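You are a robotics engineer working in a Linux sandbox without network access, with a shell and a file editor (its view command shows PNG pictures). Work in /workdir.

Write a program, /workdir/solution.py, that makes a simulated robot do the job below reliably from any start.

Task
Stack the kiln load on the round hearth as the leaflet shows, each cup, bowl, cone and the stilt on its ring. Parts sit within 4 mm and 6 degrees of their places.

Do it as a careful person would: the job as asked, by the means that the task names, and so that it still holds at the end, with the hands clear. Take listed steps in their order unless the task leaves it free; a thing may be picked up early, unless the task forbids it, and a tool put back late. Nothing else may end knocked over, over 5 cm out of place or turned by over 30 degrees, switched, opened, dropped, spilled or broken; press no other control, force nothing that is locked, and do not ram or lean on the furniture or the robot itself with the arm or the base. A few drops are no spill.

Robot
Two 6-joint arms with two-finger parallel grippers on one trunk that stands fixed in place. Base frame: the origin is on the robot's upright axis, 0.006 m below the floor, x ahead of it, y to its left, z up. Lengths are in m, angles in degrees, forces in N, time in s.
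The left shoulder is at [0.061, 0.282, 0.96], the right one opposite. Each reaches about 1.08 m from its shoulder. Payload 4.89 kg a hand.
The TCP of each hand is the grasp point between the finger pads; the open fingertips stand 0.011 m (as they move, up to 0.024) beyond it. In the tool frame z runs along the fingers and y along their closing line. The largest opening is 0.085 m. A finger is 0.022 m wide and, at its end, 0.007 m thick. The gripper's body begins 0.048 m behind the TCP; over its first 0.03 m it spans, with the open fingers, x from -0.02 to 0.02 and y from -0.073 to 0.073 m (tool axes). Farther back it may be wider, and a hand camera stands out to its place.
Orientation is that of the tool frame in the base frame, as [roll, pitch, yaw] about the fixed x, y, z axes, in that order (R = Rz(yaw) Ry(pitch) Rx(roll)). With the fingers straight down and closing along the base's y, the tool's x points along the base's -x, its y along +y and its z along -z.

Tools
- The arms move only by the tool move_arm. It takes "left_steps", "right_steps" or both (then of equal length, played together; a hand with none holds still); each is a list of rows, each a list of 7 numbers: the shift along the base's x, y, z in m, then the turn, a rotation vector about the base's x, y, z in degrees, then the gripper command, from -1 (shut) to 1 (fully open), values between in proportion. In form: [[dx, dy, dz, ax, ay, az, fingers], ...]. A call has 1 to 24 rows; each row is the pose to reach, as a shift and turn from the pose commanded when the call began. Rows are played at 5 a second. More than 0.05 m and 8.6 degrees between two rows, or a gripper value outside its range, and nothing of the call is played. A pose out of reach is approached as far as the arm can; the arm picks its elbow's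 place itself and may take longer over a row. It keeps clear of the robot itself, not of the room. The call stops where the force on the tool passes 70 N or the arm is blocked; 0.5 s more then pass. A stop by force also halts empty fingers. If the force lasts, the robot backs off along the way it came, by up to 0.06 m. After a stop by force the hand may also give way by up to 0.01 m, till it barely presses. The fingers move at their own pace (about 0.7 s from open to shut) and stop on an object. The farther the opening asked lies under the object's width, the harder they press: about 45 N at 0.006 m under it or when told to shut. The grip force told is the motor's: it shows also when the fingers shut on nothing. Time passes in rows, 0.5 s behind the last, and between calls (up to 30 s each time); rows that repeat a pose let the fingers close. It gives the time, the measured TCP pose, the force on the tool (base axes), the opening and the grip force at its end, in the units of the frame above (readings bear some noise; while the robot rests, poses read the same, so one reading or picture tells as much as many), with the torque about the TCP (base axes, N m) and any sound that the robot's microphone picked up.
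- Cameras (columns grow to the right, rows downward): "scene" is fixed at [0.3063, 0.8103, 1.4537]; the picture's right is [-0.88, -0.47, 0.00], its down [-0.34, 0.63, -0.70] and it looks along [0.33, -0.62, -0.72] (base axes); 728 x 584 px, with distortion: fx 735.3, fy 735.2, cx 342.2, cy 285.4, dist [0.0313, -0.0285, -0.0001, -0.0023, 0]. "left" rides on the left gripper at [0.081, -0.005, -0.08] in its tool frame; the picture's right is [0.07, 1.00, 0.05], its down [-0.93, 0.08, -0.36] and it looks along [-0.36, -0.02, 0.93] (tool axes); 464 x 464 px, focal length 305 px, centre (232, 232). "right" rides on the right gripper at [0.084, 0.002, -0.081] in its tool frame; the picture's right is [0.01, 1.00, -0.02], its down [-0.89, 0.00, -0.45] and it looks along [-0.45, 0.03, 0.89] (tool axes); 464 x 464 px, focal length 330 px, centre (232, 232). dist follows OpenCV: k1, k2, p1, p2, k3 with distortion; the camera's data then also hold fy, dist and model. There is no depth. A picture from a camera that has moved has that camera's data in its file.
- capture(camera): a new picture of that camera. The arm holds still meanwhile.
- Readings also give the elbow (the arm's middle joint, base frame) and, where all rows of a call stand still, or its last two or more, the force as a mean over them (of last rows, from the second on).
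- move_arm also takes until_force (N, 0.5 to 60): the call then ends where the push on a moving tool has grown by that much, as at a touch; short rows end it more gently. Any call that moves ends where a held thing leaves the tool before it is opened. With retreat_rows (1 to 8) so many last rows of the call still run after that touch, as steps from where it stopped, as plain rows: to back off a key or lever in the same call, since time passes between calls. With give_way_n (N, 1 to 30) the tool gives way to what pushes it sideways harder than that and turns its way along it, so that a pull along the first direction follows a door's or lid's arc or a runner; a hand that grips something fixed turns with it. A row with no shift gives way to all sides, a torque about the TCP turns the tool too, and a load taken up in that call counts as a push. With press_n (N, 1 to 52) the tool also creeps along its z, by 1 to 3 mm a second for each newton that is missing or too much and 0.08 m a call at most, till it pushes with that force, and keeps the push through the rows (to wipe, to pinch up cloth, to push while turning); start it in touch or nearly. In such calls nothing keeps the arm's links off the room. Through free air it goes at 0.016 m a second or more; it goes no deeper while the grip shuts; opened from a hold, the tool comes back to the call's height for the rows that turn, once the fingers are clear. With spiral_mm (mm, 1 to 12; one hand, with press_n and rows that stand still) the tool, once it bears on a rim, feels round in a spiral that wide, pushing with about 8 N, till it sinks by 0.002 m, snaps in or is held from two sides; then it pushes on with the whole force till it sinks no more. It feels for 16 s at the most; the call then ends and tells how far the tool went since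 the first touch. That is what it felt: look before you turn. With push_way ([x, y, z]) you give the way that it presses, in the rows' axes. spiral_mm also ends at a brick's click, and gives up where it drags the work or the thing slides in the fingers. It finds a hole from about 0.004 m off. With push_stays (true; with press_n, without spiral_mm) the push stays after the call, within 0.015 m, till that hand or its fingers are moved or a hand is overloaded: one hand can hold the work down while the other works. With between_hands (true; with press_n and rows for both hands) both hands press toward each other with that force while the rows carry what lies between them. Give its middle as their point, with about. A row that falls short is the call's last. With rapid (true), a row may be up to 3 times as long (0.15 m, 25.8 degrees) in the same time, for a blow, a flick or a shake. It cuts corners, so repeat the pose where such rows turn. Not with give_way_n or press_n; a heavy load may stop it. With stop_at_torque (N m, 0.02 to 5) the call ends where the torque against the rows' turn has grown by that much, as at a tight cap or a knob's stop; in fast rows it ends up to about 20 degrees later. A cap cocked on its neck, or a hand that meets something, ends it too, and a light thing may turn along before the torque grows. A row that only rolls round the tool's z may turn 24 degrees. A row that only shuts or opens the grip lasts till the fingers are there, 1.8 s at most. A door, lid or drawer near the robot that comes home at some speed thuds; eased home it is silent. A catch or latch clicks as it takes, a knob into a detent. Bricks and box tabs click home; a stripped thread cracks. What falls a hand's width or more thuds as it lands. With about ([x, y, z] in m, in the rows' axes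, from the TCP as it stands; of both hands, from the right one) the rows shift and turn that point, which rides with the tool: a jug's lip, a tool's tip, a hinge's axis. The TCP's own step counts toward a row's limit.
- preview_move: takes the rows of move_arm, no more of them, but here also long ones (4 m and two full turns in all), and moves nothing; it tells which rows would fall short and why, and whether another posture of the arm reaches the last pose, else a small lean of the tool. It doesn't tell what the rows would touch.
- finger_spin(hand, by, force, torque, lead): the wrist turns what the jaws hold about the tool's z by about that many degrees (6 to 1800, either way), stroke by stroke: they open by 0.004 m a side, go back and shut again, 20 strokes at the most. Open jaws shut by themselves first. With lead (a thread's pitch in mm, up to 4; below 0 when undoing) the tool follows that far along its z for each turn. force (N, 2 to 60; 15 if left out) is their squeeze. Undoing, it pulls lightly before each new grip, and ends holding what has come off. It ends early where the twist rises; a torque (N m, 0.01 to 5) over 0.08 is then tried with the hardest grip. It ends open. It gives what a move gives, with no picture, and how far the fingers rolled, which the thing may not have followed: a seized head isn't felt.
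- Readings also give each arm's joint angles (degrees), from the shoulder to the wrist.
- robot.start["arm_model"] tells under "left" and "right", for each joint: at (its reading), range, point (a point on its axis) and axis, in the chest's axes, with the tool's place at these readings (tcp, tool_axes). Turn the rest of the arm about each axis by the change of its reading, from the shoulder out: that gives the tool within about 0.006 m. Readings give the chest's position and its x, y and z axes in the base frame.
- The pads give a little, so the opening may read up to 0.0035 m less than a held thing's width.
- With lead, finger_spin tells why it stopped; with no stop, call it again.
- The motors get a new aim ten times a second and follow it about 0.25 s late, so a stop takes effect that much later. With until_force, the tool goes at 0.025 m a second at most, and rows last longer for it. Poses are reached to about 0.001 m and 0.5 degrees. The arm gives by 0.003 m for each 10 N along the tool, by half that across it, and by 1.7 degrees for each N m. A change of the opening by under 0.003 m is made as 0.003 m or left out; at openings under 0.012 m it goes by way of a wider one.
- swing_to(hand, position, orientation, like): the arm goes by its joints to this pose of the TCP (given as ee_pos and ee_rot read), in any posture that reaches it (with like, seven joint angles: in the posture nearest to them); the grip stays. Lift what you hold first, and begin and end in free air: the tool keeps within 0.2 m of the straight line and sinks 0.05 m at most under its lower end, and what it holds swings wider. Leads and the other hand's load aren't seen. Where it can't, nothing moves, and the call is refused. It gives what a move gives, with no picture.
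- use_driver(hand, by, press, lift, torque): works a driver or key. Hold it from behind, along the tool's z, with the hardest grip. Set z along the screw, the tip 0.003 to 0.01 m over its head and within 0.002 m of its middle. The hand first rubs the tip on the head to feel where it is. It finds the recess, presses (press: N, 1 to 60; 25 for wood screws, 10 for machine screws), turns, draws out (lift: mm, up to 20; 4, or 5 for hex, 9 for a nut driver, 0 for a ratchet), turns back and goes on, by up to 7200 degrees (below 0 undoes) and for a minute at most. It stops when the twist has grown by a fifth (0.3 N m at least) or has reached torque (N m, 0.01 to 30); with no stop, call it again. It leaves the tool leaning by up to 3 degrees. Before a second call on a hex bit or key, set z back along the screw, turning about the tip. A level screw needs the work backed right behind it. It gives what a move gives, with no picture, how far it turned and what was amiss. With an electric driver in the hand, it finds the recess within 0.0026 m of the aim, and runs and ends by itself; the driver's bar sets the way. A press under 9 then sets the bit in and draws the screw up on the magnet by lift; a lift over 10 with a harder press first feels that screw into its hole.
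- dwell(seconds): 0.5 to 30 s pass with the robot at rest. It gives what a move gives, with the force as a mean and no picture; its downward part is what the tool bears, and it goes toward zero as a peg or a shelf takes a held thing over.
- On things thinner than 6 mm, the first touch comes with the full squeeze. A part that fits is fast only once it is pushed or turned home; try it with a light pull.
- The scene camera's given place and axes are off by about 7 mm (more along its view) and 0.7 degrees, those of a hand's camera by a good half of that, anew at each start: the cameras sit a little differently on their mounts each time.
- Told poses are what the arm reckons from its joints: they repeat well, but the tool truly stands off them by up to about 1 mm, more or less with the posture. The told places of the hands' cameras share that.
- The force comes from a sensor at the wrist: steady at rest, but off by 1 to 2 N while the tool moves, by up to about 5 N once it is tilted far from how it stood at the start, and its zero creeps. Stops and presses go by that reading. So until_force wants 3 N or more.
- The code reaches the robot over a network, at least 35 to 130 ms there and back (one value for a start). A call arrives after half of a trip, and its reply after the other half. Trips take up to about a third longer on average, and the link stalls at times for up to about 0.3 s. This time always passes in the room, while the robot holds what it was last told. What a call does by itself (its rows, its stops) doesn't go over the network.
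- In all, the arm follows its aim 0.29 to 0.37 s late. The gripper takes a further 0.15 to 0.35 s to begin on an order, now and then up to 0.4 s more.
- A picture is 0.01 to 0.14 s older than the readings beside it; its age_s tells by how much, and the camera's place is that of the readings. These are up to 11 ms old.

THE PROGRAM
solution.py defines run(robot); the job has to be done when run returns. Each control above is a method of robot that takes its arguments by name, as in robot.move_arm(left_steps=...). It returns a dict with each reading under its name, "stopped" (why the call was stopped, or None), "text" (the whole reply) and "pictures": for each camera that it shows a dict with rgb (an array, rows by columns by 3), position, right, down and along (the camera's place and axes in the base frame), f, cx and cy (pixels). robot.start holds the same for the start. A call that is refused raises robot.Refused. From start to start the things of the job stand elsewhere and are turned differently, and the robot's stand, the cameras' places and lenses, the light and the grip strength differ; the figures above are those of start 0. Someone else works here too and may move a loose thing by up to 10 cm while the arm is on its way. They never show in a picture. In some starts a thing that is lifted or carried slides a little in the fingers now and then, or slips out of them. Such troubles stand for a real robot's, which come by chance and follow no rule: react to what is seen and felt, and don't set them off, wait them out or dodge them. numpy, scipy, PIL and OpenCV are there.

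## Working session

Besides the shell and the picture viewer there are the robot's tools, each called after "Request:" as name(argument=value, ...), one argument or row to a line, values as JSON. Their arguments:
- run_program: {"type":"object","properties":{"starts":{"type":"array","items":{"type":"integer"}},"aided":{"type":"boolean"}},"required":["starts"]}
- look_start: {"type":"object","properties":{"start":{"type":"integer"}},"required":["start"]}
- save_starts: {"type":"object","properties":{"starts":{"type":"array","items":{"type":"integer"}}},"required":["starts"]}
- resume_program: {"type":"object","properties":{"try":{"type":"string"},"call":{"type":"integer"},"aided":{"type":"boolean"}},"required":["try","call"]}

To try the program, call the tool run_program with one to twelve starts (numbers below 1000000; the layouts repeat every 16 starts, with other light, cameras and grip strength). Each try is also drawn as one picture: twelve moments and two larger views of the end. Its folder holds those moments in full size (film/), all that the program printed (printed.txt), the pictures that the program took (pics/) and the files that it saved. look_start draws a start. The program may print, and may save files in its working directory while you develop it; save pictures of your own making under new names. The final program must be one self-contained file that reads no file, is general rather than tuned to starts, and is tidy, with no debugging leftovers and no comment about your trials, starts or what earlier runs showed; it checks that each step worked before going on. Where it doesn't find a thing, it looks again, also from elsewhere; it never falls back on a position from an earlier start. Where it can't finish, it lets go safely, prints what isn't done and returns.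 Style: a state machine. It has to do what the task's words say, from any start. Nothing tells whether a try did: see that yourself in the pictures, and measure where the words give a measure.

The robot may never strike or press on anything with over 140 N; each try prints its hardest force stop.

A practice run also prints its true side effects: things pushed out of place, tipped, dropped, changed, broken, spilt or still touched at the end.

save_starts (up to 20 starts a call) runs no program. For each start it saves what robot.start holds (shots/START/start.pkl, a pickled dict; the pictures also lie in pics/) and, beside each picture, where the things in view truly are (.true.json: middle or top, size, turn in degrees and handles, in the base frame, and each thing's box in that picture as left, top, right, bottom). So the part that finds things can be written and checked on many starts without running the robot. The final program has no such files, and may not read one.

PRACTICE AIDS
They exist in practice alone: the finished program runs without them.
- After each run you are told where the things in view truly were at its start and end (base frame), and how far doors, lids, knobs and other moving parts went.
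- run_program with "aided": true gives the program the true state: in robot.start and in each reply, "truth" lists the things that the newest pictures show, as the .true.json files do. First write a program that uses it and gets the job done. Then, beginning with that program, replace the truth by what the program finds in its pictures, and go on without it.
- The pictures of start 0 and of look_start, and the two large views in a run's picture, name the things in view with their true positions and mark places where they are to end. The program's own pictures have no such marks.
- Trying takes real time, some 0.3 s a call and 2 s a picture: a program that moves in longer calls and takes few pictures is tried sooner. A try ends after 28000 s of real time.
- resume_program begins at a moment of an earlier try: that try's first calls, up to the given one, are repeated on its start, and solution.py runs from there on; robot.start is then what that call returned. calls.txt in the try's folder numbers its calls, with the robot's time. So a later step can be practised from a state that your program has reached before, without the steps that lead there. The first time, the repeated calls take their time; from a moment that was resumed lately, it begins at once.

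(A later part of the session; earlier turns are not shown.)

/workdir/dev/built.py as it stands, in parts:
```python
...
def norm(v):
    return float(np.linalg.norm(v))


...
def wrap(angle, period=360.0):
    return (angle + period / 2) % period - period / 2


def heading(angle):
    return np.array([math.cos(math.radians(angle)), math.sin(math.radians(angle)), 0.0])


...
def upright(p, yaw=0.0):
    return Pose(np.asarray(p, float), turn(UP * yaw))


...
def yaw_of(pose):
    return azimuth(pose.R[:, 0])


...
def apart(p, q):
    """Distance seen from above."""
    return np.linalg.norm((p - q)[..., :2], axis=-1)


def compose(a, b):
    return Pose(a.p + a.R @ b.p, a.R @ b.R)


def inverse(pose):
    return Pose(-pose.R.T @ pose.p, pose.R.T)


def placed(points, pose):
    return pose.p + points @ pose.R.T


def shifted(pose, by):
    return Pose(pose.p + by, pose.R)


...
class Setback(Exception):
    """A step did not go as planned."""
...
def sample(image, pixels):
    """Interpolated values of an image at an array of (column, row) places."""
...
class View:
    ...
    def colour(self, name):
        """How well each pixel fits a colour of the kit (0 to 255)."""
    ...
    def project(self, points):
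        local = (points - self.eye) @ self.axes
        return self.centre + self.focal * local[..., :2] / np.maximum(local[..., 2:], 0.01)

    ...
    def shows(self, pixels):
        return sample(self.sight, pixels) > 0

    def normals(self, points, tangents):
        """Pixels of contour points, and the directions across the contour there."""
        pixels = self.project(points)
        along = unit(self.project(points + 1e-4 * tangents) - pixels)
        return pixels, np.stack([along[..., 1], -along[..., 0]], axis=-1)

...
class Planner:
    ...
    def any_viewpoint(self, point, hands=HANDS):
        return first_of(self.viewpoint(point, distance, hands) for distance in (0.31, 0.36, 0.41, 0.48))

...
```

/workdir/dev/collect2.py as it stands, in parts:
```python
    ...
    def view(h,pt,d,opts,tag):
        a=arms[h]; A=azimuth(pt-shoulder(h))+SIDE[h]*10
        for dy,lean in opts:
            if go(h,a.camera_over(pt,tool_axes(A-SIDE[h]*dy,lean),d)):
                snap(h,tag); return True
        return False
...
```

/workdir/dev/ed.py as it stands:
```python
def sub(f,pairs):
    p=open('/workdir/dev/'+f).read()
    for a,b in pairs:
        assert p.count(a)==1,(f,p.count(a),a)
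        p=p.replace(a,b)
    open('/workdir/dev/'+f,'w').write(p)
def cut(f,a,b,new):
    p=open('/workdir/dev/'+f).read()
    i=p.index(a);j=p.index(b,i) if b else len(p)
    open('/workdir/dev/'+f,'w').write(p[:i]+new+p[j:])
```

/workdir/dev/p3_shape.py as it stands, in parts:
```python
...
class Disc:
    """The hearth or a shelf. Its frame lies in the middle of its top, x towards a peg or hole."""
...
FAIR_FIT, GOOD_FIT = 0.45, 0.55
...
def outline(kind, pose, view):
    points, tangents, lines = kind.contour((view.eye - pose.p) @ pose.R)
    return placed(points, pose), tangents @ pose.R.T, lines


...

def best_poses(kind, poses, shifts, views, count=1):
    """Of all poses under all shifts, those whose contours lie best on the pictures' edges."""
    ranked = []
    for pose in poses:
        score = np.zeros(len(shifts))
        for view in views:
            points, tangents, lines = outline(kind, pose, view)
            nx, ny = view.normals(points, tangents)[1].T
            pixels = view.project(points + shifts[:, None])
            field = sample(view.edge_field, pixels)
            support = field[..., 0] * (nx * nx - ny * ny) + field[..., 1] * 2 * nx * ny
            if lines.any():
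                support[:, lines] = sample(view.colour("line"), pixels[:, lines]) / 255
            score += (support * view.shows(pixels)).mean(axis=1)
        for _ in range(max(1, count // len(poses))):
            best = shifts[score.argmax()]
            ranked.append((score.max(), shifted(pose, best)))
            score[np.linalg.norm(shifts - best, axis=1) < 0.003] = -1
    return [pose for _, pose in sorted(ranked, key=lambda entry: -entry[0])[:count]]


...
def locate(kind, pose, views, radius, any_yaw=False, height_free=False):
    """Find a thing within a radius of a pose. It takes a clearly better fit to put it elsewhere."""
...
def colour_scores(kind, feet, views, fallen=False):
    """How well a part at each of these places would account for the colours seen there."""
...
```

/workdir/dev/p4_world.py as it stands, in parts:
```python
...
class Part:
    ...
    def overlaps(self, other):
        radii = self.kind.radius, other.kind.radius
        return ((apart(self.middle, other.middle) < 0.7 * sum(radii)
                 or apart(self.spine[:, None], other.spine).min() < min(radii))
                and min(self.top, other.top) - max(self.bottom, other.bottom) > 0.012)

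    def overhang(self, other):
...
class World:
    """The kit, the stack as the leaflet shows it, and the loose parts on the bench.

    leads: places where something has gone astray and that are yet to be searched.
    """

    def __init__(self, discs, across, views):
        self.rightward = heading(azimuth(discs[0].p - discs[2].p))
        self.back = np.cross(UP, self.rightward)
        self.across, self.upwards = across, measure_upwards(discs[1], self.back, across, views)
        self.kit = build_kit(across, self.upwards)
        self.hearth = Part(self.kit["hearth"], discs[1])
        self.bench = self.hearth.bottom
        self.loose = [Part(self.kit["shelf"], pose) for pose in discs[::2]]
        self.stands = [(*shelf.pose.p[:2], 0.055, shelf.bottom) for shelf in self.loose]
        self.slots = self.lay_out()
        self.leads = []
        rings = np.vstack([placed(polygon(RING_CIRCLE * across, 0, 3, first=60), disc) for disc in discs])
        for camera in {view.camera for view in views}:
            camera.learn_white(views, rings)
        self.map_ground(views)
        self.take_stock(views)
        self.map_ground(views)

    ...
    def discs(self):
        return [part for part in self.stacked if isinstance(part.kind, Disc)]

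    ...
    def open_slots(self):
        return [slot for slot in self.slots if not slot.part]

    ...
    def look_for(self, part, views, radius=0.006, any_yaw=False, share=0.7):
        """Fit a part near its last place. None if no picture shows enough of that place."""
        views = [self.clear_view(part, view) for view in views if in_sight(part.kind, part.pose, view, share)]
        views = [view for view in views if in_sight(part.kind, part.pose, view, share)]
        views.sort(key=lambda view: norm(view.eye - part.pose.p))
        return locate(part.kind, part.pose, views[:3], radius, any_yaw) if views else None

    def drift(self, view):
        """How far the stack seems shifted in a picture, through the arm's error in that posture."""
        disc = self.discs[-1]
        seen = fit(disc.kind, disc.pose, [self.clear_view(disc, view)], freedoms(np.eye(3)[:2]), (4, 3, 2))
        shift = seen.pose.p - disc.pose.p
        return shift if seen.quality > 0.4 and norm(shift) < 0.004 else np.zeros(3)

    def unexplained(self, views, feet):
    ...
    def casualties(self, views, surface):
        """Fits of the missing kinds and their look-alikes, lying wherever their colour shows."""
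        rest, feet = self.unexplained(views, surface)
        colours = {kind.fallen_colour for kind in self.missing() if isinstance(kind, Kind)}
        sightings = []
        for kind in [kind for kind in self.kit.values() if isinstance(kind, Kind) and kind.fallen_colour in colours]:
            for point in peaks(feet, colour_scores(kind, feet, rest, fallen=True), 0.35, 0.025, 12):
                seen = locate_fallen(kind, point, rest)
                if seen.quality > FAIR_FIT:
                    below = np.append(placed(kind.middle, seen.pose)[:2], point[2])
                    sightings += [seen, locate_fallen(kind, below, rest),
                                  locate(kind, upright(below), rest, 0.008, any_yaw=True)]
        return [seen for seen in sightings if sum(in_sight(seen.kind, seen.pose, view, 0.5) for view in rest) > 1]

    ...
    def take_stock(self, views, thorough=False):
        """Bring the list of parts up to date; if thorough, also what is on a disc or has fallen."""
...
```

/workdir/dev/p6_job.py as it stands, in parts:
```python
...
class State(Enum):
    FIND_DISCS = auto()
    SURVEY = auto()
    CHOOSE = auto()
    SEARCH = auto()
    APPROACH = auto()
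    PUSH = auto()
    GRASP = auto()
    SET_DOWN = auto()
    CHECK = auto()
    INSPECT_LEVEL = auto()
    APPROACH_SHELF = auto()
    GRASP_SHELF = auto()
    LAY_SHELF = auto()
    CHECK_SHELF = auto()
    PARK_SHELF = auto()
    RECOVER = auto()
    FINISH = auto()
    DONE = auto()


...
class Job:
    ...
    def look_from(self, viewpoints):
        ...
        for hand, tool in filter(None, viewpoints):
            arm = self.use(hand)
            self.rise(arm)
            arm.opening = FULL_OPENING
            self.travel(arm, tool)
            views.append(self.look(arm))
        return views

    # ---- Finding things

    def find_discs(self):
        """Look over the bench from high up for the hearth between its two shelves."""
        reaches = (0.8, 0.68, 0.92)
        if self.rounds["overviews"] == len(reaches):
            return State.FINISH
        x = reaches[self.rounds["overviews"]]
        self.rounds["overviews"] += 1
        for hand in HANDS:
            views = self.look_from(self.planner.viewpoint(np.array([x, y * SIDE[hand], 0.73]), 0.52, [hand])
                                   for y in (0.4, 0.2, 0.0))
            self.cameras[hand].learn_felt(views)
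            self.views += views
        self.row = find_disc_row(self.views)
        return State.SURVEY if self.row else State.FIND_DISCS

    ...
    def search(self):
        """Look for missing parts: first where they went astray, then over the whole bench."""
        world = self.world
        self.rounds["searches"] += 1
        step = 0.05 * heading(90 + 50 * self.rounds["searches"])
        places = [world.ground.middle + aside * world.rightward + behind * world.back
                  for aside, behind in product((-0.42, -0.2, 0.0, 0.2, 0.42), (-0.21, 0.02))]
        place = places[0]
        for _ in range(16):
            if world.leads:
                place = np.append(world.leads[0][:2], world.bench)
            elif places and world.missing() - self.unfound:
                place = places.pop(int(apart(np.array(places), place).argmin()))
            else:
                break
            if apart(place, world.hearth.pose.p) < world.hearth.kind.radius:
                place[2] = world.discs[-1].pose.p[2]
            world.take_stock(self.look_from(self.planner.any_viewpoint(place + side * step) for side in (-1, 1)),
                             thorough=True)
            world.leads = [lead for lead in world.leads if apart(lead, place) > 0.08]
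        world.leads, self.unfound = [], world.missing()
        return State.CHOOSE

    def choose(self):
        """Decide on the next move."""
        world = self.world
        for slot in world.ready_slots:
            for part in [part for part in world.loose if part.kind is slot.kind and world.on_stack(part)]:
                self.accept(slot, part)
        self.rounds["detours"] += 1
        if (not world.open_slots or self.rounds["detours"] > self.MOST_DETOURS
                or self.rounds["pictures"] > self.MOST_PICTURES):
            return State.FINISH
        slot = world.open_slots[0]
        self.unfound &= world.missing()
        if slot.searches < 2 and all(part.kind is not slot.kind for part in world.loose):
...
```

```bash
cd /workdir && cat dev/p5_plan.py; sed -n 108,152p dev/p3_shape.py; cat dev/debug.py dev/ed.py dev/t_srch.py dev/t_c4.py
```

```text
# --------------------------------------------------------------------------
# Planning. Bodies are sets of balls, one row (x, y, z, radius) each.
# --------------------------------------------------------------------------

STANDING_LEANS = (-45, -25, 0, 15, 25, 35, 45, 55)
FALLEN_LEANS = range(-175, 180, 10)
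SHELF_LEANS = (90, 68, 62, 56)
FINGER_PLAYS = (0.006, 0.003)
BITE, SMALL_BITE, PUSH_OPENING = 0.011, 0.004, 0.014
SHELF_ENTRY_OPENING, SHELF_PLAY, SHELF_RELEASE_RISE, SHELF_RETREAT = 0.038, 0.0035, 0.0025, 0.036
HEADROOM = 0.02

# Grips of one key hold a part alike. Of the openings, the first that has room is used.
Grip = namedtuple("Grip", "key tool cost width openings")
Stance = namedtuple("Stance", "tool width opening way_out joints cost blockers body")
Move = namedtuple("Move", "part goal slot hand take put cost")


def first_of(options):
    return next(filter(None, options), None)


def cheapest(moves):
    return min(filter(None, moves), key=lambda move: move.cost, default=None)


def rest_pose(hand):
    return Pose(np.array([0.47, 0.64 * SIDE[hand], 1.08]), tool_axes(12 * SIDE[hand], 25))


def balls(points, radius):
    return np.column_stack([points, np.broadcast_to(radius, len(points))])


@lru_cache(maxsize=64)
def finger_points(opening):
    thirds = np.array([[1, 0], [0.5, 0.5], [0, 1]])
    return np.vstack([np.einsum("az,bx,zyxk->aybk", thirds, thirds, block.reshape(2, 2, 2, 3)).reshape(-1, 3)
                      for block in finger_blocks(opening)])


def arm_body(arm, tool, joints, opening):
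    """Fingers, wrist, gripper, camera and forearm; only the hand if the joints are not known."""
    hand = np.vstack([balls(finger_points(opening), 0),
                      [[0, 0, -0.25, 0.055], [0, 0, -0.205, 0.045], [0, 0, -0.17, 0.045],
                       [0, 0, -0.135, 0.042], [0, 0, -0.1, 0.04], [-0.05, 0, -0.12, 0.025],
                       [0.055, 0, -0.115, 0.025], [*placed(-0.014 * UP, arm.mount), 0.03]]])
    hand[:, :3] = placed(hand[:, :3], tool)
    if joints is None:
        return hand
    elbow, forearm_end, first_wrist, _, _ = arm_chain(arm.hand, joints)
    return np.vstack([hand, balls(np.linspace(forearm_end, first_wrist, 3), 0.058),
                      balls(np.linspace(elbow, forearm_end, 7), 0.05)])


def gap_between(body, other):
    distances = np.linalg.norm(body[:, None, :3] - other[:, :3], axis=2)
    return (distances - body[:, 3:] - other[:, 3]).min()


def cramped(body):
    """Whether the gripper or the camera of an arm's body comes close to its own forearm."""
    return gap_between(body[-16:-10], body[-7:]) < 0.028


def column_gaps(body, columns):
    """The least distance of a body from each upright cylinder (x, y, radius, top)."""
    sideways = apart(body[:, None, :2], columns[:, :2]) - columns[:, 2]
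    above = body[:, 2:3] - columns[:, 3]
    return (np.hypot(sideways.clip(0), above.clip(0)) - body[:, 3:]).min(axis=0)


def openings_for(span):
    return [span + 2 * play for play in FINGER_PLAYS if span + 2 * play <= FULL_OPENING]


def lean_cost(R):
    """The hand works best when it leans a little towards its camera."""
    return ((math.degrees(math.asin(R[2, 0])) - 25) / 60) ** 2


def clear_of_floor(tool, floor, width):
    """The tool pose, lifted if need be so that the closing fingertips do not scrape."""
    lowest = (tool.p[2] + fingertip_reach(width) * tool.R[2, 2]
              - np.abs(tool.R[2, :2]) @ [0.011, width / 2 + FINGER_PLAYS[0] + 0.0075])
    return shifted(tool, UP * max(0, floor + 0.0025 - lowest))


def backed(tool, distance=SHELF_RETREAT):
    return shifted(tool, -distance * tool.R[:, 2])


def shelf_lift(tool):
    """Poses that lift a shelf off its stand and level the hand as it gains room."""
    slope = turn_between(np.eye(3), turn_onto(tool.R[:, 1], UP * np.sign(tool.R[2, 1])))
    pad = 0.012 * tool.R[:, 2]
    return [Pose(tool.p + pad - turn(share * slope) @ pad + UP * rise, turn(share * slope) @ tool.R)
            for share, rise in ((0.4, 0.02), (0.55, 0.06), (1.0, 0.14))]


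def side_grips(kind, pose, fallen):
    """Ways to hold a small part across its axis. At the end of its reach, a hand takes a small bite."""
    floor, tip = Part(kind, pose).bottom, fingertip_reach(kind.width)
    if fallen:
        heights = max(kind.grip_height, 0.012) + np.array([0, 0.011, -0.022, -0.038])
        heights = [heights[0], *(z for z in heights[1:] if 0.012 < z < kind.bulk[0, 1])]
        holds = [*product(FALLEN_LEANS, heights, [BITE]), *product(FALLEN_LEANS, heights[:1], [SMALL_BITE])]
    else:
        holds = [*product(STANDING_LEANS, [kind.grip_height], [BITE]),
                 *product((45, 50, 55), [kind.grip_height], [SMALL_BITE])]
    for spin, (lean, height, bite) in product(range(0, 360, 60 if kind.grip_offset else 15), holds):
        R = pose.R @ tool_axes(spin, lean)
        if R[2, 2] < -0.3 and abs(R[2, 1]) < 0.135:
            pad = kind.grip_offset * heading(spin + 3 * (spin % 120)) + UP * height
            tool = clear_of_floor(Pose(placed(pad, pose) - (tip - bite) * R[:, 2], R), floor, kind.width)
            yield Grip(((lean, height, bite), spin % kind.period if kind.period else 0), tool,
                       lean_cost(R) + 2 * (bite < BITE), kind.width, openings_for(kind.width))


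def end_grips(kind, pose):
    """Ways to hold a round part that lies on its side by its two ends."""
    if kind.period or not 60 < tilt_of(pose) < 120:
        return
    part, along = Part(kind, pose), heading(azimuth(pose.R[:, 2]))
    reach = (placed(kind.skin, pose) - part.middle) @ along
    pad = part.middle + along * (reach.min() + reach.max()) / 2
    for spin, lean in product((-90, 90), STANDING_LEANS):
        R = tool_axes(azimuth(along) + spin, lean)
        tool = Pose(pad - (fingertip_reach(kind.height) - 0.006) * R[:, 2], R)
        yield Grip((("ends", lean), spin), clear_of_floor(tool, part.bottom, kind.height), lean_cost(R) + 1,
                   kind.height, openings_for(np.ptp(reach)))


def push_grips(kind, pose, way):
    """Ways to set the fingertips just behind a lying part, to push it along a way."""
    part, tip = Part(kind, pose), fingertip_reach(PUSH_OPENING)
    rear = (placed(kind.skin, pose) @ way).min()
    for spin, lean in product(range(0, 360, 90), (-25, 0, 15, 25, 35)):
        R = tool_axes(azimuth(way) + spin, lean)
        tool = clear_of_floor(Pose(part.middle - (tip - 0.008) * R[:, 2], R), part.bottom, PUSH_OPENING)
        fingers = placed(finger_points(PUSH_OPENING), tool)
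        front = (fingers[fingers[:, 2] < part.top + 0.008] @ way).max()
        yield Grip((lean, spin), shifted(tool, way * (rear - front - 0.004)),
                   (lean / 35) ** 2 + bool(spin % 180), 0.0, [PUSH_OPENING])


def shelf_grips(kind, pose, leans, opening):
    """Ways to pinch a shelf's rim. Near the bench there is only room for a slanting hand."""
    half_bite = 0.135 * kind.radius
    for spin, roll, lean in product(range(0, 360, 3), (90, -90), leans):
        R = tool_axes(spin, lean, roll)
        pad = (half_bite - kind.radius) * heading(spin) - UP * kind.height / 2
        tool = Pose(pad - (fingertip_reach(kind.width) - half_bite) * R[:, 2], R)
        yield Grip((roll, spin % 120), compose(pose, tool), ((90 - lean) / 30) ** 4, kind.width, [opening])


class Planner:
    """Chooses hands, grips, routes and viewpoints that keep clear of everything known.

    mishaps: tool poses at which something went wrong, and which are shunned from then on.
    """

    def __init__(self, arms):
        self.arms = arms
        self.world = None
        self.mishaps = []
        self.resting = {hand: arm_body(arms[hand], rest_pose(hand), joints_for(hand, rest_pose(hand)), 0.05)
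                        for hand in HANDS}

    def lift_needed(self, body):
        """How far a body has to rise to pass over all that may be below it."""
        world = self.world
        if world is None:
            return 0.0
        points, radii = body[:, :3], body[:, 3]
        ceiling = np.full(len(body), max([world.stands[0][3]] + [
            part.top for part in world.loose if not world.on_stack(part)]))
        over_stack = apart(points, world.hearth.pose.p) < world.hearth.kind.radius + radii + 0.015
        stack_top = max(part.top for part in world.stacked + world.loose if world.on_stack(part))
        ceiling[over_stack] = ceiling[over_stack].clip(stack_top)
        distances, tops = world.ground.foreign_below(body)
        ceiling = np.maximum(ceiling, (distances < 0.01) * tops)
        return max(0.0, (ceiling + HEADROOM + radii - points[:, 2]).max())

    def raised(self, arm, tool, load=None, flipped=False):
        """The pose lifted until the hand and its load, given in the tool frame, are clear."""
        body = arm_body(arm, tool, joints_for(arm.hand, tool, flipped), FULL_OPENING / 2)
        if load:
            body = np.vstack([body, balls(placed(load.corners, tool), 0)])
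        return shifted(tool, UP * self.lift_needed(body))

    def route(self, arm, goal, load=None):
        """Poses that lead straight up, over all things, and to the clear height above a goal.

        Where the arm's own arc would bulge into the rear of the bench, it is flattened.
        """
        goal = self.raised(arm, goal, load, arm.flipped)
        path = arm.joint_path(goal)
        if self.world:
            rearward = self.world.ground.rearward(np.array([pose.p for pose in path]))
            bulges = (rearward - np.linspace(rearward[0], rearward[-1], len(path)).clip(-0.05)).clip(0)
            path = [shifted(pose, -bulge * self.world.back) for pose, bulge in zip(path, bulges)]
        heights = [self.raised(arm, pose, load, arm.flipped).p[2] for pose in path]
        heights = [max(heights[max(0, i - 1):i + 2]) for i in range(len(path))]
        heights = np.minimum(np.maximum.accumulate(heights), np.maximum.accumulate(heights[::-1])[::-1])
        return [at_height(pose, z) for pose, z in zip(path, heights)] + [goal]

    def viewpoint(self, point, distance, hands=HANDS, bearings=(15,), leans=(25, 35, 45, 55, 65), beside=None):
        """A hand and a pose that look at a point. Bearings are turned inwards from the arm's line."""
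        hands = sorted(hands, key=lambda hand: apart(point, shoulder(hand)))
        for lean, bearing, hand in product(leans, bearings, hands):
            arm = self.arms[hand]
            yaw = azimuth(point - shoulder(hand)) - SIDE[hand] * bearing
            tool = arm.camera_over(point, tool_axes(yaw, lean), distance)
            joints = joints_for(hand, tool)
            if joints is not None:
                body = arm_body(arm, tool, joints, FULL_OPENING)
                other = self.resting[OTHER[hand]] if beside is None else beside
                if self.lift_needed(body) == 0 and gap_between(body, other) > 0.045 and not cramped(body):
                    return hand, tool
        return None

    def any_viewpoint(self, point, hands=HANDS):
        return first_of(self.viewpoint(point, distance, hands) for distance in (0.31, 0.36, 0.41, 0.48))

    def stances(self, part, pose, grips, pinned, putting, partners=None, foreseen=()):
        """For each hand and grip key, the ways in which the hand can be at the part.

        Loose parts that are not pinned may be in the way. partners limits the hands and keys.
        A part under a shelf's rim has to be drawn out sideways before it is lifted.
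        """
        world, is_shelf = self.world, isinstance(part.kind, Disc)
        there = Part(part.kind, pose)
        others = [other for other in world.loose if other is not part]
        movable = {other for other in others if isinstance(other.kind, Kind)} - pinned
        way_out = np.zeros(3)
        for shelf in [other for other in others if isinstance(other.kind, Disc) and not (putting or is_shelf)]:
            if shelf.top > there.bottom + 0.004 and shelf.overhang(there) > 0:
                way_out = (1.5 * shelf.overhang(there) + 0.004) * heading(azimuth(there.middle - shelf.middle))
        there = Part(part.kind, shifted(pose, way_out))
        crowd = {other for other in others + [world.hearth] if (putting or is_shelf or way_out.any())
                 and other.overhang(there) > 0 and other.top > there.bottom + 0.004}
        owners, columns = zip(*[(other, column) for other in world.stacked + others for column in other.columns()],
                              *[(None, column) for column in [*world.stands, *foreseen]])
        columns = np.array(columns)
        columns[[owner in world.discs for owner in owners], 3] -= 0.004
        margins = [0.005 if owner in movable else 0.003 for owner in owners]
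        if is_shelf and putting:
            columns[[owner in world.uncovered for owner in owners], 3] -= 0.002

        def stance(arm, grip, opening):
            path, load = [grip.tool], Part(part.kind, compose(inverse(grip.tool), pose))
            if is_shelf and putting:
                path = [shifted(tool, UP * SHELF_RELEASE_RISE) for tool in (grip.tool, backed(grip.tool))]
            elif is_shelf:
                path, load = [grip.tool, backed(grip.tool), *shelf_lift(grip.tool)], None
            elif grip.width and way_out.any():
                path.append(shifted(grip.tool, way_out))
            joints = []
            for tool in path:
                joints.append(joints_for(arm.hand, tool, is_shelf))
                if joints[-1] is None:
                    return None
            bodies = [arm_body(arm, tool, q, opening) for tool, q in zip(path, joints)]
            body = np.vstack(bodies)
            gaps, foreign = column_gaps(body, columns), world.ground.foreign_gap(body)
            blockers = {owner for owner, gap, margin in zip(owners, gaps, margins) if gap < margin}
            blockers.update(crowd if grip.width else ())
            if (blockers - movable or foreign < 0.003 or any(map(cramped, bodies))
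                    or (body[:, 2] - body[:, 3]).min() < world.bench + 0.002
                    or gap_between(body[body[:, 3] > 0], self.resting[OTHER[arm.hand]]) < 0.04):
                return None
            above = self.raised(arm, grip.tool if load else path[-1], load, is_shelf)
            if joints_for(arm.hand, above, is_shelf) is None:
                return None
            cost = grip.cost + 4 * grip.openings.index(opening) + 10 * len(blockers)
            cost += 3 * (ramp(np.append(gaps, foreign), 0.025, 0) ** 3).sum()
            cost += ramp(joints[0][2], 45, 9) ** 2 * 1.4 + 0.3 * ramp(abs(joints[0][5]), 160, 171)
            cost += sum(3 for bad in self.mishaps
                        if apart(bad.p, grip.tool.p) < 0.015 and norm(turn_between(bad.R, grip.tool.R)) < 25)
            return Stance(grip.tool, grip.width, opening, way_out, joints[0], cost, blockers, body)

        found = {}
        for grip, arm in product(grips, self.arms.values()):
            if partners is None or (arm.hand, grip.key) in partners:
< truncated lines 288-402 >
...e * way) < np.minimum(gaps(0), 0.005) - 0.002)
                        or apart(world.ground.parking_room, part.middle + distance * way).min() > 0.04):
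                    return None
                if distance > 0.03 and self.takes(part, shifted(goal, -0.01 * way), pinned):
                    move = self.pair(part, goal, None, starts, ends)
                    return move._replace(cost=move.cost + 20 * distance + 2 * bool(angle % 180))
            return None

        return cheapest(map(push, (0, 180, -20, 20, 160, 200))) if part.bottom < world.bench + 0.01 else None

    def lay_ready(self, part, takes, spot):
        """A move that lays a fallen part on its side at a spot so that it can be stood up from there."""
        kind, pinned = part.kind, set(self.world.loose)
        tilt = tilt_of(part.pose) if 60 < tilt_of(part.pose) < 120 else 90
        roll = 180 if kind.grip_offset or not kind.period else 180 - azimuth(part.pose.R[2])
        endings = {(hand, (hold, spin)) for hand, (hold, _) in self.puts(part, upright(spot), pinned)
                   for spin in range(0, 360, 15)}
        options = []
        for goal in [resting(kind, toppled(yaw, tilt, roll), spot) for yaw in range(0, 360, 30)]:
            first = self.pair(part, goal, None, takes, self.puts(part, goal, pinned, takes))
            if first:
                options += [first._replace(cost=first.cost + take.cost)
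                            for stances in self.takes(part, goal, pinned, endings).values() for take in stances]
        return cheapest(options)

    def stand_up(self, part, pinned):
        """A move that stands a fallen part on the bench, or else one that makes that easier."""
        takes, fixed = self.takes(part, part.pose, pinned), set(self.world.loose)
        spots = self.handy_spots(part, {hand for hand, _ in takes}) if takes else []
        goals = [upright(spot, yaw) for spot in spots for yaw in range(0, part.kind.period or 1, 60)]
        return (cheapest(self.pair(part, goal, None, takes, self.puts(part, goal, fixed, takes)) for goal in goals)
                or first_of(self.lay_ready(part, takes, spot) for spot in spots)
                or self.set_aside(part, [spot for spot in spots if apart(spot, part.middle) > 0.08], pinned)
                or self.shove(part, pinned))

    def fill(self, slot, pinned):
        """The cheapest move that fills a slot or brings a part to where it can."""
        goal = self.world.place_of(slot)
        options = [(part, self.puts(part, goal, pinned)) for part in self.world.loose
                   if part.kind is slot.kind and (isinstance(part.kind, Disc) or not is_fallen(part.pose))]
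        moves = [self.pair(part, goal, slot, self.takes(part, part.pose, pinned, puts), puts) for part, puts in options]
        move = cheapest(move for move in moves if move and self.world.covers(move.part)) or cheapest(moves)
        return move or cheapest(self.relay(part, pinned, puts) for part, puts in options if puts)

    def unblocked(self, propose):
        """The proposed move, or one that first takes a part out of its way; None if there is none."""
        pinned = set()
        for _ in range(4):
            move = propose(pinned)
            blockers = move and [part for part in self.world.loose if part in move.take.blockers | move.put.blockers]
            if not blockers:
                return move
            way = np.vstack([move.take.body, move.put.body])
            aside = first_of(self.set_aside(part, self.free_spots(part, part.middle, way)) for part in blockers)
            if aside:
                return aside
            pinned.update(blockers)
        return None

    def next_move(self, slot):
        """The next move towards filling a slot. What has fallen over is stood up first."""
        for part in self.world.loose:
            if isinstance(part.kind, Kind) and is_fallen(part.pose):
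                move = self.unblocked(lambda pinned: self.stand_up(part, pinned))
                if move:
                    return move
        return self.unblocked(lambda pinned: self.fill(slot, pinned))
        circles += [(RING_CIRCLE, angle, RING_RADIUS, 36, True) for angle in (60, 180, 300)]
        if name == "shelf":
            circles += [(PIN_CIRCLE, angle, HOLE_RADIUS, 8, False) for angle in (0, 120, 240)]
        self.points = scale * np.vstack([distance * heading(angle) + polygon(radius, 0, count)
                                         for distance, angle, radius, count, _ in circles])
        self.outward = np.vstack([polygon(1, 0, circle[3]) for circle in circles])
        self.lines = np.concatenate([np.full(*circle[3:]) for circle in circles])

    def contour(self, eye):
        shown = np.ones(len(self.points), bool)
        shown[:48] = ((eye - self.points) * self.outward).sum(axis=1)[:48] < 0
        return self.points[shown], np.cross(UP, self.outward[shown]), self.lines[shown]


def build_kit(across, upwards):
    """Models of all parts, for the given lengths of a kit unit."""
    scale = np.array([across, across, upwards])

    def prop(name, top):
        body = top - PIN_LENGTH
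        profile = [(0, 0), (12.4, 0), (12.4, body), (PIN_RADIUS, body), (PIN_RADIUS, top - 3.7),
                   (3.9, top), (0, top)]
        return Kind(name, scale, [revolved(profile)],
                    colour=("tan", polygon(7, body - 3, 5), polygon(3, 20, 3)), fallen=("tan lump", 90),
                    bulk=[(12.2, body), (PIN_RADIUS, top)], grip=(24.0, body - 16, 0))

    cup = [(0, 0), (15.4, 0), (18.7, 8), (20.4, 22), (20.7, 40), (20.4, 54.4), (19.4, 55.4),
           (16.9, 54.6), (16.9, 22), (15.4, 8), (12, 4.5), (0, 4)]
    bowl = [(0, 0), (15.7, 0), (21.1, 8), (23.8, 17), (24.5, 25), (24.8, 32.8), (23.8, 33.8),
            (21.3, 32.7), (21, 17), (15.7, 6), (11, 4), (0, 4)]
    pot = [(0, 0), (24.5, 0), (27.1, 6), (27.4, 16), (25.6, 25), (20.2, 33), (18.3, 38), (18.3, 42.8),
           (15, 42.6), (23, 25), (23, 8), (19, 4.5), (0, 4)]
    cone = [revolved([(0, 0), (11.1, 0), (11.1, 11.8), (9.6, 13.3), (0, 13.3)]),
            np.array([polygon(radius, z, 3, x, first=60)
                      for radius, z, x in ((8.3, 13.3, 0), (2.7, 43.3, 3.7), (0.01, 43.3, 3.7))])]
    leg = np.array([[7.8, -4.7, 0], [24.3, -4.7, 0], [24.3, 4.7, 0], [7.8, 4.7, 0], [4.6, 8, 0]])
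    star = np.vstack([leg @ turn(UP * angle).T for angle in (0, 120, 240)])
    stilt, stilt_top = ([np.array([star * size + z * UP for size, z in ((1e-3, low), (1, low), (1, 10), (1e-3, 10))])]
                        for low in (0, 9.9))

    kinds = [
        Disc("hearth", scale), Disc("shelf", scale), prop("tall prop", 87.8), prop("short prop", 74.1),
        Kind("cup", scale, [revolved(cup)], colour=("blue", polygon(16, 50, 8)), fallen=("blue", 89, 180),
             bulk=[(20.6, 55.5)], grip=(40.5, 41, 0), sure=0.64),
        Kind("bowl", scale, [revolved(bowl)], colour=("green rim", polygon(23, 33.5, 12)),


# ---- development logging
import pickle, time, traceback, sys
_log = None; _shots = []; _t = [0.0]
def _w(*a):
    _log.write('%6.1f ' % _t[0] + ' '.join(str(x) for x in a) + '\n'); _log.flush()
def _mm(v): return str(np.round(np.asarray(v) * 1e3, 1).tolist()).replace(' ', '')
class _Robot:
    def __init__(s, r): s.r = r; s.start = r.start; s.Refused = r.Refused; s.n = 0; s.truth = None
    def __getattr__(s, n):
        def f(**k):
            s.n += 1
            o = getattr(s.r, n)(**k); _t[0] = o.get('t', _t[0]); s.truth = o.get('truth', s.truth)
            if n == 'capture': s.pic = o['pictures'][k['camera']]
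            else:
                h = k.get('hand') or ('left' if 'left_steps' in k else 'right')
                _w('      #%d' % s.n, n, h[0], len(k.get(h + '_steps', [])), k.get('until_force', ''), _mm(o[h + '_ee_pos']), 'F', o[h + '_force'], 'w', o[h + '_width'], o[h + '_grasp_force'])
            for l in o['text'].split('\n'):
                if l and not l.startswith(('left_', 'right_', 'chest', 't:', 'taken')) and 'joints allow' not in l and 'truth' not in l: _w('   >>', l[:260])
            return o
        return f
def _patch():
    def state(name):
        old = getattr(Job, name)
        def f(self):
            m = self.move
            _w(name.upper(), '' if m is None or name in ('choose',) else '%s %s %s' % (m.part.kind.name, m.hand, 'slot' if m.slot else 'PUSH' if not m.take.width else 'PARK' if m.take.width == m.part.kind.width else 'ENDS'))
            r = old(self)
            if name == 'survey' and self.world:
                w = self.world; _w('  world', _mm(w.hearth.pose.p), 'yaw %.1f' % yaw_of(w.hearth.pose), _mm([w.across * 100, w.upwards * 100, w.bench]), 'missing', {k.name: n for k, n in w.missing().items()})
            if name == 'choose' and self.move and r.name not in ('SEARCH', 'FINISH'):
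                m = self.move; _w('  plan', m.part.kind.name, _mm(m.part.pose.p), 'tilt %.0f' % tilt_of(m.part.pose), '->', _mm(m.goal.p), 'lean %.0f %.0f cost %.1f' % (angle_between(m.take.tool.R[:, 2], -UP), angle_between(m.put.tool.R[:, 2], -UP), m.cost))
            return r
        setattr(Job, name, f)
    for s in State:
        if s.name != 'DONE': state(s.name.lower())
    look = Job.look
    def look2(self, arm):
        v = look(self, arm); p = dict(self.robot.pic); v.index = len(_shots)
        w = self.world
        p.update(hand=arm.hand, tag=[f.name for f in traceback.extract_stack() if f.name.upper() in State.__members__][-1], tool=tuple(arm.pose), width=arm.width, truth=self.robot.truth, call=self.robot.n,
                 load=self.load and (self.load.kind.name, tuple(self.load.pose)), part=self.move and (self.move.part.kind.name, tuple(self.move.part.pose)),
                 stacked=w and [(q.kind.name, tuple(q.pose)) for q in w.stacked], loose=w and [(q.kind.name, tuple(q.pose)) for q in w.loose])
        _shots.append(p); _w('    pic', v.index, '#%d' % self.robot.n); return v
    Job.look = look2
    lf = World.look_for
    def lf2(self, part, views, *a, **k):
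        r = lf(self, part, views, *a, **k); who = sys._getframe(1).f_code.co_name
        if who not in ('take_stock', 'newcomers', 'confirm', '<listcomp>') or (r and (r.quality < 0.66 or norm(r.pose.p - part.pose.p) > 0.003 if who == 'confirm' else r.quality > part.kind.sure - 0.03)):
            _w('    look_for', who, part.kind.name, _mm(part.pose.p), r and 'q%.2f d%s yaw%.1f' % (r.quality, _mm(r.pose.p - part.pose.p), wrap(yaw_of(r.pose) - yaw_of(part.pose))))
        return r
    World.look_for = lf2
    ft = fit
    def fit2(kind, pose, views, *a, **k):
        r = ft(kind, pose, views, *a, **k); who = sys._getframe(1).f_code.co_name
        if who in ('drift', 'set_down', 'see_shelf', 'see_load'): _w('    fit', who, kind.name, 'q%.2f' % r.quality, _mm(r.pose.p - pose.p), np.round(turn_between(pose.R, r.pose.R), 1), *([_mm(r.pose.p), 'tilt %.1f yaw %.1f' % (tilt_of(r.pose), yaw_of(r.pose))] if who == 'see_shelf' else []))
        return r
    globals()['fit'] = fit2
    ad = World.admit
    def ad2(self, *a):
        b = list(self.loose); ad(self, *a)
        if len(b) > 2 or len(self.stacked) > 1:
            for p in self.loose:
                if p not in b: _w('   >> FOUND', p.kind.name, _mm(p.middle), 't%.0f' % tilt_of(p.pose))
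    World.admit = ad2
    ls = World.lose
    def ls2(self, p): _w('   >> LOST', p.kind.name, _mm(p.middle)); ls(self, p)
    World.lose = ls2
    lo = Job.lower
    def lo2(self, *a, **k):
        r = lo(self, *a, **k); _w('    lowered', _mm(r)); return r
    Job.lower = lo2
    ac = Job.accept
    def ac2(self, slot, part):
        e = misplacement(part, self.world.place_of(slot)); ac(self, slot, part)
        if e[0] < 0.03: _w('  accept', slot, slot.part is part, '%.1fmm %.1fdeg' % (e[0] * 1e3, e[1]), _mm(part.pose.p))
    Job.accept = ac2
def run(robot):
    global _log
    _log = open('log.txt', 'w'); _patch(); t0 = time.time()
    job = Job(_Robot(robot))
    try: job.run()
    except Exception: _w(traceback.format_exc()); print(traceback.format_exc()[-600:])
    w = job.world
    pickle.dump(dict(shots=_shots, seat={h: tuple(c.seat) for h, c in job.cameras.items()}, felt={h: c.felt for h, c in job.cameras.items()}, white={h: c.white for h, c in job.cameras.items()},
                     world=w and dict(across=w.across, upwards=w.upwards, hearth=tuple(w.hearth.pose), bench=w.bench, stands=w.stands, slots=[(s.kind.name, s.level, tuple(s.offset), s.part and tuple(s.part.pose)) for s in w.slots])), open('data.pkl', 'wb'))
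    print('calls', job.robot.n, 'pics', len(_shots), 'real %.0f s' % (time.time() - t0))
def sub(f,pairs):
    p=open('/workdir/dev/'+f).read()
    for a,b in pairs:
        assert p.count(a)==1,(f,p.count(a),a)
        p=p.replace(a,b)
    open('/workdir/dev/'+f,'w').write(p)
def cut(f,a,b,new):
    p=open('/workdir/dev/'+f).read()
    i=p.index(a);j=p.index(b,i) if b else len(p)
    open('/workdir/dev/'+f,'w').write(p[:i]+new+p[j:])
from t_w2 import *
def restore(w,info):
    w.loose=[Part(w.kit[n],Pose(*p)) for n,p in info['loose']]
    st=[Part(w.kit[n],Pose(*p)) for n,p in info['stacked'][1:]]
    for sl in w.slots:
        sl.part=first_of(p for p in st if p.kind is sl.kind)
        if sl.part: st.remove(sl.part)
if __name__=='__main__':
  for name in sys.argv[1:]:
    w,V,d=world_of(name);S=[i for i,v in enumerate(V) if v.tag=='search'];print(name,{k.name:n for k,n in w.missing().items()})
    for i in S[::2]:
        restore(w,V[i].info);b=list(w.loose);t=time.time();w.take_stock(V[i:i+2],True)
        print('  ',i,'%.1fs'%(time.time()-t),'+',[(p.kind.name,p.middle.round(3).tolist(),round(tilt_of(p.pose))) for p in w.loose if p not in b],'-',[p.kind.name for p in b if p not in w.loose],'missing',[k.name for k in w.missing()],flush=True)
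    del w,V,d
from common import *
import resource,faulthandler;faulthandler.enable()
cams={h:Camera() for h in HANDS};V=[];mount={}
st=pickle.load(open('/workdir/shots/4/start.pkl','rb'))
class R: start=st
st.setdefault('stopped',None)
arms={h:Arm(R,h) for h in HANDS}
for f in sorted(glob.glob('/workdir/runs/016_start4/pics/*.png')):
    if '/000' in f: continue
    h=f.split('_')[-1][:-4];p=json.load(open(f[:-3]+'json'));p['rgb']=cv2.imread(f)[:,:,::-1]
    cam=Pose(np.array(p['position']),np.column_stack([p['right'],p['down'],p['along']]))
    V.append(View(p,cams[h],compose(cam,inverse(arms[h].mount)),.085))
for c in cams.values(): c.learn_felt([v for v in V[:6] if v.camera is c])
n=open('/workdir/runs/016_start4/log.txt').read().split('CHOOSE')[0].count(' pic ')
w=World(*calibrate(find_disc_row(V[:6]),V[:n]),V[:n]);print(len(V),n,w.missing(),resource.getrusage(0).ru_maxrss/1e3)
for sl in w.slots[:7]:
    p=[p for p in w.loose if p.kind is sl.kind][0];w.loose.remove(p);p.pose=w.place_of(sl);sl.part=p
w.loose.remove(w.loose[1])
for pair in (V[-4:-2],V[-2:]):
    t=time.time();w.take_stock(pair,True);print(time.time()-t,w.missing(),resource.getrusage(0).ru_maxrss/1e3,flush=True)
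```

```bash
cd /workdir/dev && mkdir -p bak6 && cp p[0-9]_*.py bak6/ && cat > /tmp/e1.py <<'EOF'
import sys; sys.path.insert(0,'/workdir/dev')
from ed import *
cut('p3_shape.py','def best_poses(','        for _ in range(max(1, count // len(poses))):','''def edge_support(kind, pose, shifts, view):
    """How well the contour lies on a picture's edges under each of the shifts."""
    points, tangents, lines = outline(kind, pose, view)
    nx, ny = view.normals(points, tangents)[1].T
    scores = []
    for batch in np.array_split(shifts, 1 + len(shifts) // 400):
        pixels = view.project(points + batch[:, None])
        field = sample(view.edge_field, pixels)
        support = field[..., 0] * (nx * nx - ny * ny) + field[..., 1] * 2 * nx * ny
        if lines.any():
            support[:, lines] = sample(view.colour("line"), pixels[:, lines]) / 255
        scores.append((support * view.shows(pixels)).mean(axis=1))
    return np.concatenate(scores)


def best_poses(kind, poses, shifts, views, count=1):
    """Of all poses under all shifts, those whose contours lie best on the pictures' edges."""
    ranked = []
    for pose in poses:
        score = sum((edge_support(kind, pose, shifts, view) for view in views), np.zeros(len(shifts)))
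''')
sub('p4_world.py',[
('''                and min(self.top, other.top) - max(self.bottom, other.bottom) > 0.012)
''','''                and min(self.top, other.top) - max(self.bottom, other.bottom) > least)
'''),
('''        radii = self.kind.radius, other.kind.radius
''','''        radii = self.kind.radius, other.kind.radius
        least = 0.003 if isinstance(self.kind, Disc) and isinstance(other.kind, Disc) else 0.012
'''),
('''    leads: places where something has gone astray and that are yet to be searched.
''','''    leads:      places where something has gone astray and that are yet to be searched.
    stack_lost: whether a picture has shown that the stack is no longer where it was.
'''),
('''        self.leads = []
        rings''','''        self.leads, self.stack_lost = [], False
        rings'''),
('''        shift = seen.pose.p - disc.pose.p
        return shift if seen.quality > 0.4 and norm(shift) < 0.004 else np.zeros(3)
''','''        if not seen.quality:
            return np.zeros(3)
        if seen.quality < 0.4 or apart(seen.pose.p, disc.pose.p) > 0.004:
            self.stack_lost = True
            raise Setback("the stack is not where it was")
        return seen.pose.p - disc.pose.p

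    def move_stack(self, pose):
        """Take the topmost disc to be at a pose, and all that is stacked to have gone along."""
        old = self.discs[-1].pose
        yaw = yaw_of(old) + wrap(yaw_of(pose) - yaw_of(old), Disc.period)
        change = compose(upright(pose.p, yaw), inverse(old))
        for part in self.stacked:
            part.pose = compose(change, part.pose)

    def follow_stack(self, views):
        """Find the stack anew by its topmost disc."""
        disc, old = self.discs[-1], self.discs[-1].pose
        self.move_stack(locate(disc.kind, old, views, 0.12, any_yaw=True).pose)
        seen = self.look_for(disc, views, share=0.25)
        self.stack_lost = seen is None or seen.quality < GOOD_FIT
        self.move_stack(old if self.stack_lost else seen.pose)
'''),
('''                if seen.quality > FAIR_FIT:
                    below = np.append(placed(kind.middle, seen.pose)[:2], point[2])
''','''                below = np.append(placed(kind.middle, seen.pose)[:2], point[2])
                if seen.quality > FAIR_FIT and colour_scores(kind, below[None], rest, fallen=True)[0] > 0.1:
'''),
])
sub('p6_job.py',[
('''    SEARCH = auto()
''','''    SEARCH = auto()
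    FIND_STACK = auto()
'''),
('''    # ---- Finding things
''','''    def look_around(self, place):
        """Two pictures of a place, from other sides in each search."""
        step = 0.05 * heading(90 + 50 * self.rounds["searches"])
        return self.look_from(self.planner.any_viewpoint(place + side * step) for side in (-1, 1))

    # ---- Finding things
'''),
('''        step = 0.05 * heading(90 + 50 * self.rounds["searches"])
        places =''','''        places ='''),
('''            world.take_stock(self.look_from(self.planner.any_viewpoint(place + side * step) for side in (-1, 1)),
                             thorough=True)
''','''            world.take_stock(self.look_around(place), thorough=True)
'''),
('''    def choose(self):
''','''    def find_stack(self):
        """Look for a stack that has been shifted."""
        self.rounds["searches"] += 1
        views = self.look_around(self.world.discs[-1].pose.p)
        if views:
            self.world.follow_stack(views)
        return State.CHOOSE

    def choose(self):
'''),
('''        for slot in world.ready_slots:
            for part in [part''','''        for slot in [] if world.stack_lost else world.ready_slots:
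            for part in [part'''),
('''            return State.FINISH
        slot = world.open_slots[0]
''','''            return State.FINISH
        if world.stack_lost:
            return State.FIND_STACK
        slot = world.open_slots[0]
'''),
])
EOF
python3 /tmp/e1.py && ./build.sh && cat common.py t_w2.py x_shelf.py | head -120; ls ../runs | grep -E '^01[3-6]' | tr '\n' ' '
```

```text
2414 ../solution.py
import sys,pickle,glob,json,time
sys.path.insert(0,'/workdir/dev')
src=''.join(open(f).read() for f in sorted(glob.glob('/workdir/dev/p[0-9]_*.py')))
import os
if open('/workdir/dev/built.py').read()!=src:
    open('/tmp/built%d.py'%os.getpid(),'w').write(src);os.system('mv /tmp/built%d.py /workdir/dev/built.py'%os.getpid())
from built import *
from sheet import sheet
np.set_printoptions(precision=4,suppress=True,linewidth=200)
RUNS={0:'004',**{s:'005' for s in (1,2,3,4,8,10,12,14)}}
def load(s,run=None):
    d=pickle.load(open(f'/workdir/runs/{run or RUNS[s]}_start{s}/data.pkl','rb'))
    cams={h:Camera() for h in HANDS}
    V=[]
    for p in d['shots']:
        v=View(p,cams[p['hand']],Pose(*p['tool']),p['width']);v.tag=p['tag'];v.raw=p['rgb'];V.append(v)
    for c in cams.values(): c.learn_felt([v for v in V if v.camera is c])
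    return V,d['truth'],cams
def overlay(v,items,zoom=None,size=464):
    px=[v.project(outline(k,p,v)[0]) for k,p in items]
    if zoom: c=(px[0].max(0)+px[0].min(0))/2;z=size/np.ptp(px[0],axis=0).max()/zoom
    else: c=np.array([232,232]);z=size/464
    im=cv2.warpAffine(v.raw[:,:,::-1].copy(),np.array([[z,0,size/2-z*c[0]],[0,z,size/2-z*c[1]]]),(size,size),flags=cv2.INTER_CUBIC)
    for q in (np.vstack(px) if px else []): cv2.circle(im,tuple(np.round((q-c)*z+size/2).astype(int).tolist()),1 if zoom else 0,(255,0,255),-1)
    return im
def loadc(s,run=None):
    V,T,cams=load(s,run);c=pickle.load(open(f'/workdir/dev/cal{s}.pkl','rb'))
    for h in HANDS: cams[h].seat=Pose(*c['seat'][h])
    discs=[Pose(*d) for d in c['discs']]
    return V,T,discs,build_kit(c['ac'],c['sz']),discs[1].p[2]-30*c['sz'],c
def feet_of(discs,tz):
    feet=discs[1].p*[1,1,0]+UP*tz+lattice(0.62,0.004);back=np.cross(unit(discs[2].p-discs[0].p),UP)
    feet=feet[np.abs((feet-discs[1].p)@back+.07)<.3]
    for d in discs: feet=feet[apart(feet,d.p)>.08]
    return feet
def loadr(name):
    """a try made with debug.py: views (with .tag,.raw,.info), data, kit"""
    d=pickle.load(open(glob.glob(f'/workdir/runs/{name}/data.pkl')[0],'rb'))
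    cams={h:Camera() for h in HANDS}
    for h in HANDS: cams[h].seat=Pose(*d['seat'][h]);cams[h].felt=d['felt'][h]
    V=[]
    for p in d['shots']:
        v=View(p,cams[p['hand']],Pose(*p['tool']),p['width']);v.tag=p['tag'];v.raw=p['rgb'];v.info=p;V.append(v)
    w=d['world'];d['cams']=cams
    return V,d,w and build_kit(w['across'],w['upwards'])
def truths(V):
    T={}
    for v in V:
        for t in v.info['truth'] or []: T[(t['name'],tuple(np.round(t['centre'],2)))]=t
    return list(T.values())
def groundpic(w):
    g=w.ground;im=np.full(g.distance.shape+(3,),255,np.uint8)
    def px(p): return np.round((p-g.middle)[...,:2]/g.CELL+g.HALF).astype(int)
    q=px(g.standing_room);im[q[:,1],q[:,0]]=(170,220,170)
    im[g.distance<0]=(80,80,200)
    q=px(g.parking_room);im[q[:,1],q[:,0]]=0
    for p in w.loose+w.stacked: cv2.circle(im,tuple(px(p.middle).tolist()),int(p.kind.radius/g.CELL),(200,0,0),1)
    return np.ascontiguousarray(im.transpose(1,0,2)[::-1,::-1])
from common import *
def world_of(name,cache=True):
    V,d,kit=loadr(name)
    for c in d['cams'].values(): c.seat=upright(np.zeros(3))
    hi=[v for v in V if v.tag=='find_discs'];su=[v for v in V if v.tag=='survey']
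    row=find_disc_row(hi)
    return World(*calibrate(row,hi+su),hi+su),V,d
if __name__=='__main__':
  for name in sys.argv[1:]:
    t=time.time();w,V,d=world_of(name)
    T=truths(V[:26])
    cup=[x for x in T if 'cup' in x['name']][0]
    print(name,'across %.4f up %.4f (true %.4f) bench %.1f (true %.1f)'%(w.across*1e3,w.upwards*1e3,cup['size'][2]/55.5*1e3,w.bench*1e3,1e3*(cup['centre'][2]-cup['size'][2]/2)),{k.name:n for k,n in w.missing().items()},'%.0fs'%(time.time()-t))


# ---- development: exercise the recovery code by letting go of each shelf once
def _exercise():
    old = Job.grasp_shelf
    st = dict(done=set())
    def new(self):
        move = self.move
        if move.slot and move.slot not in st['done']:
            st['done'].add(move.slot)
            r = np.random.default_rng(int(abs(self.world.bench) * 1e6) + len(st['done']))
            arm, tool = self.use(move.hand, flipped=True), move.take.tool
            arm.opening = move.take.opening
            self.travel(arm, backed(tool))
            self.go(arm, backed(tool), tool, pace=0.1, until_force=8)
            self.take_hold()
            way = shelf_lift(tool); s = r.uniform(0, 0.6)
            self.go(arm, *way[:2], blend(way[1], way[2], s), pace=0.25)
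            arm.opening = r.choice([0.018, 0.03]); p = arm.pose
            arm.play([p, p, backed(p, 0.03), backed(p, 0.03)])
            _w('   >> OWN DROP shelf', '%.2f' % (0.06 + 0.08 * s), arm.opening, _mm(move.part.pose.p), 'az %.0f' % azimuth(tool.R[:, 2]))
            self.check_hold()
        return old(self)
    Job.grasp_shelf = new
    new.__code__ = new.__code__.replace(co_name='grasp_shelf')
_exercise()
013_start20 013_start21 013_start22 013_start23 013_start26 013_start34 014_start24 014_start25 014_start27 014_start28 014_start29 014_start30 014_start31 014_start35 015_start36 015_start37 015_start38 015_start39 015_start40 015_start41 015_start42 015_start43 015_start44 015_start45 015_start46 015_start47 016_start0 016_start1 016_start12 016_start3 016_start4 016_start5 016_start7 016_start9 
```

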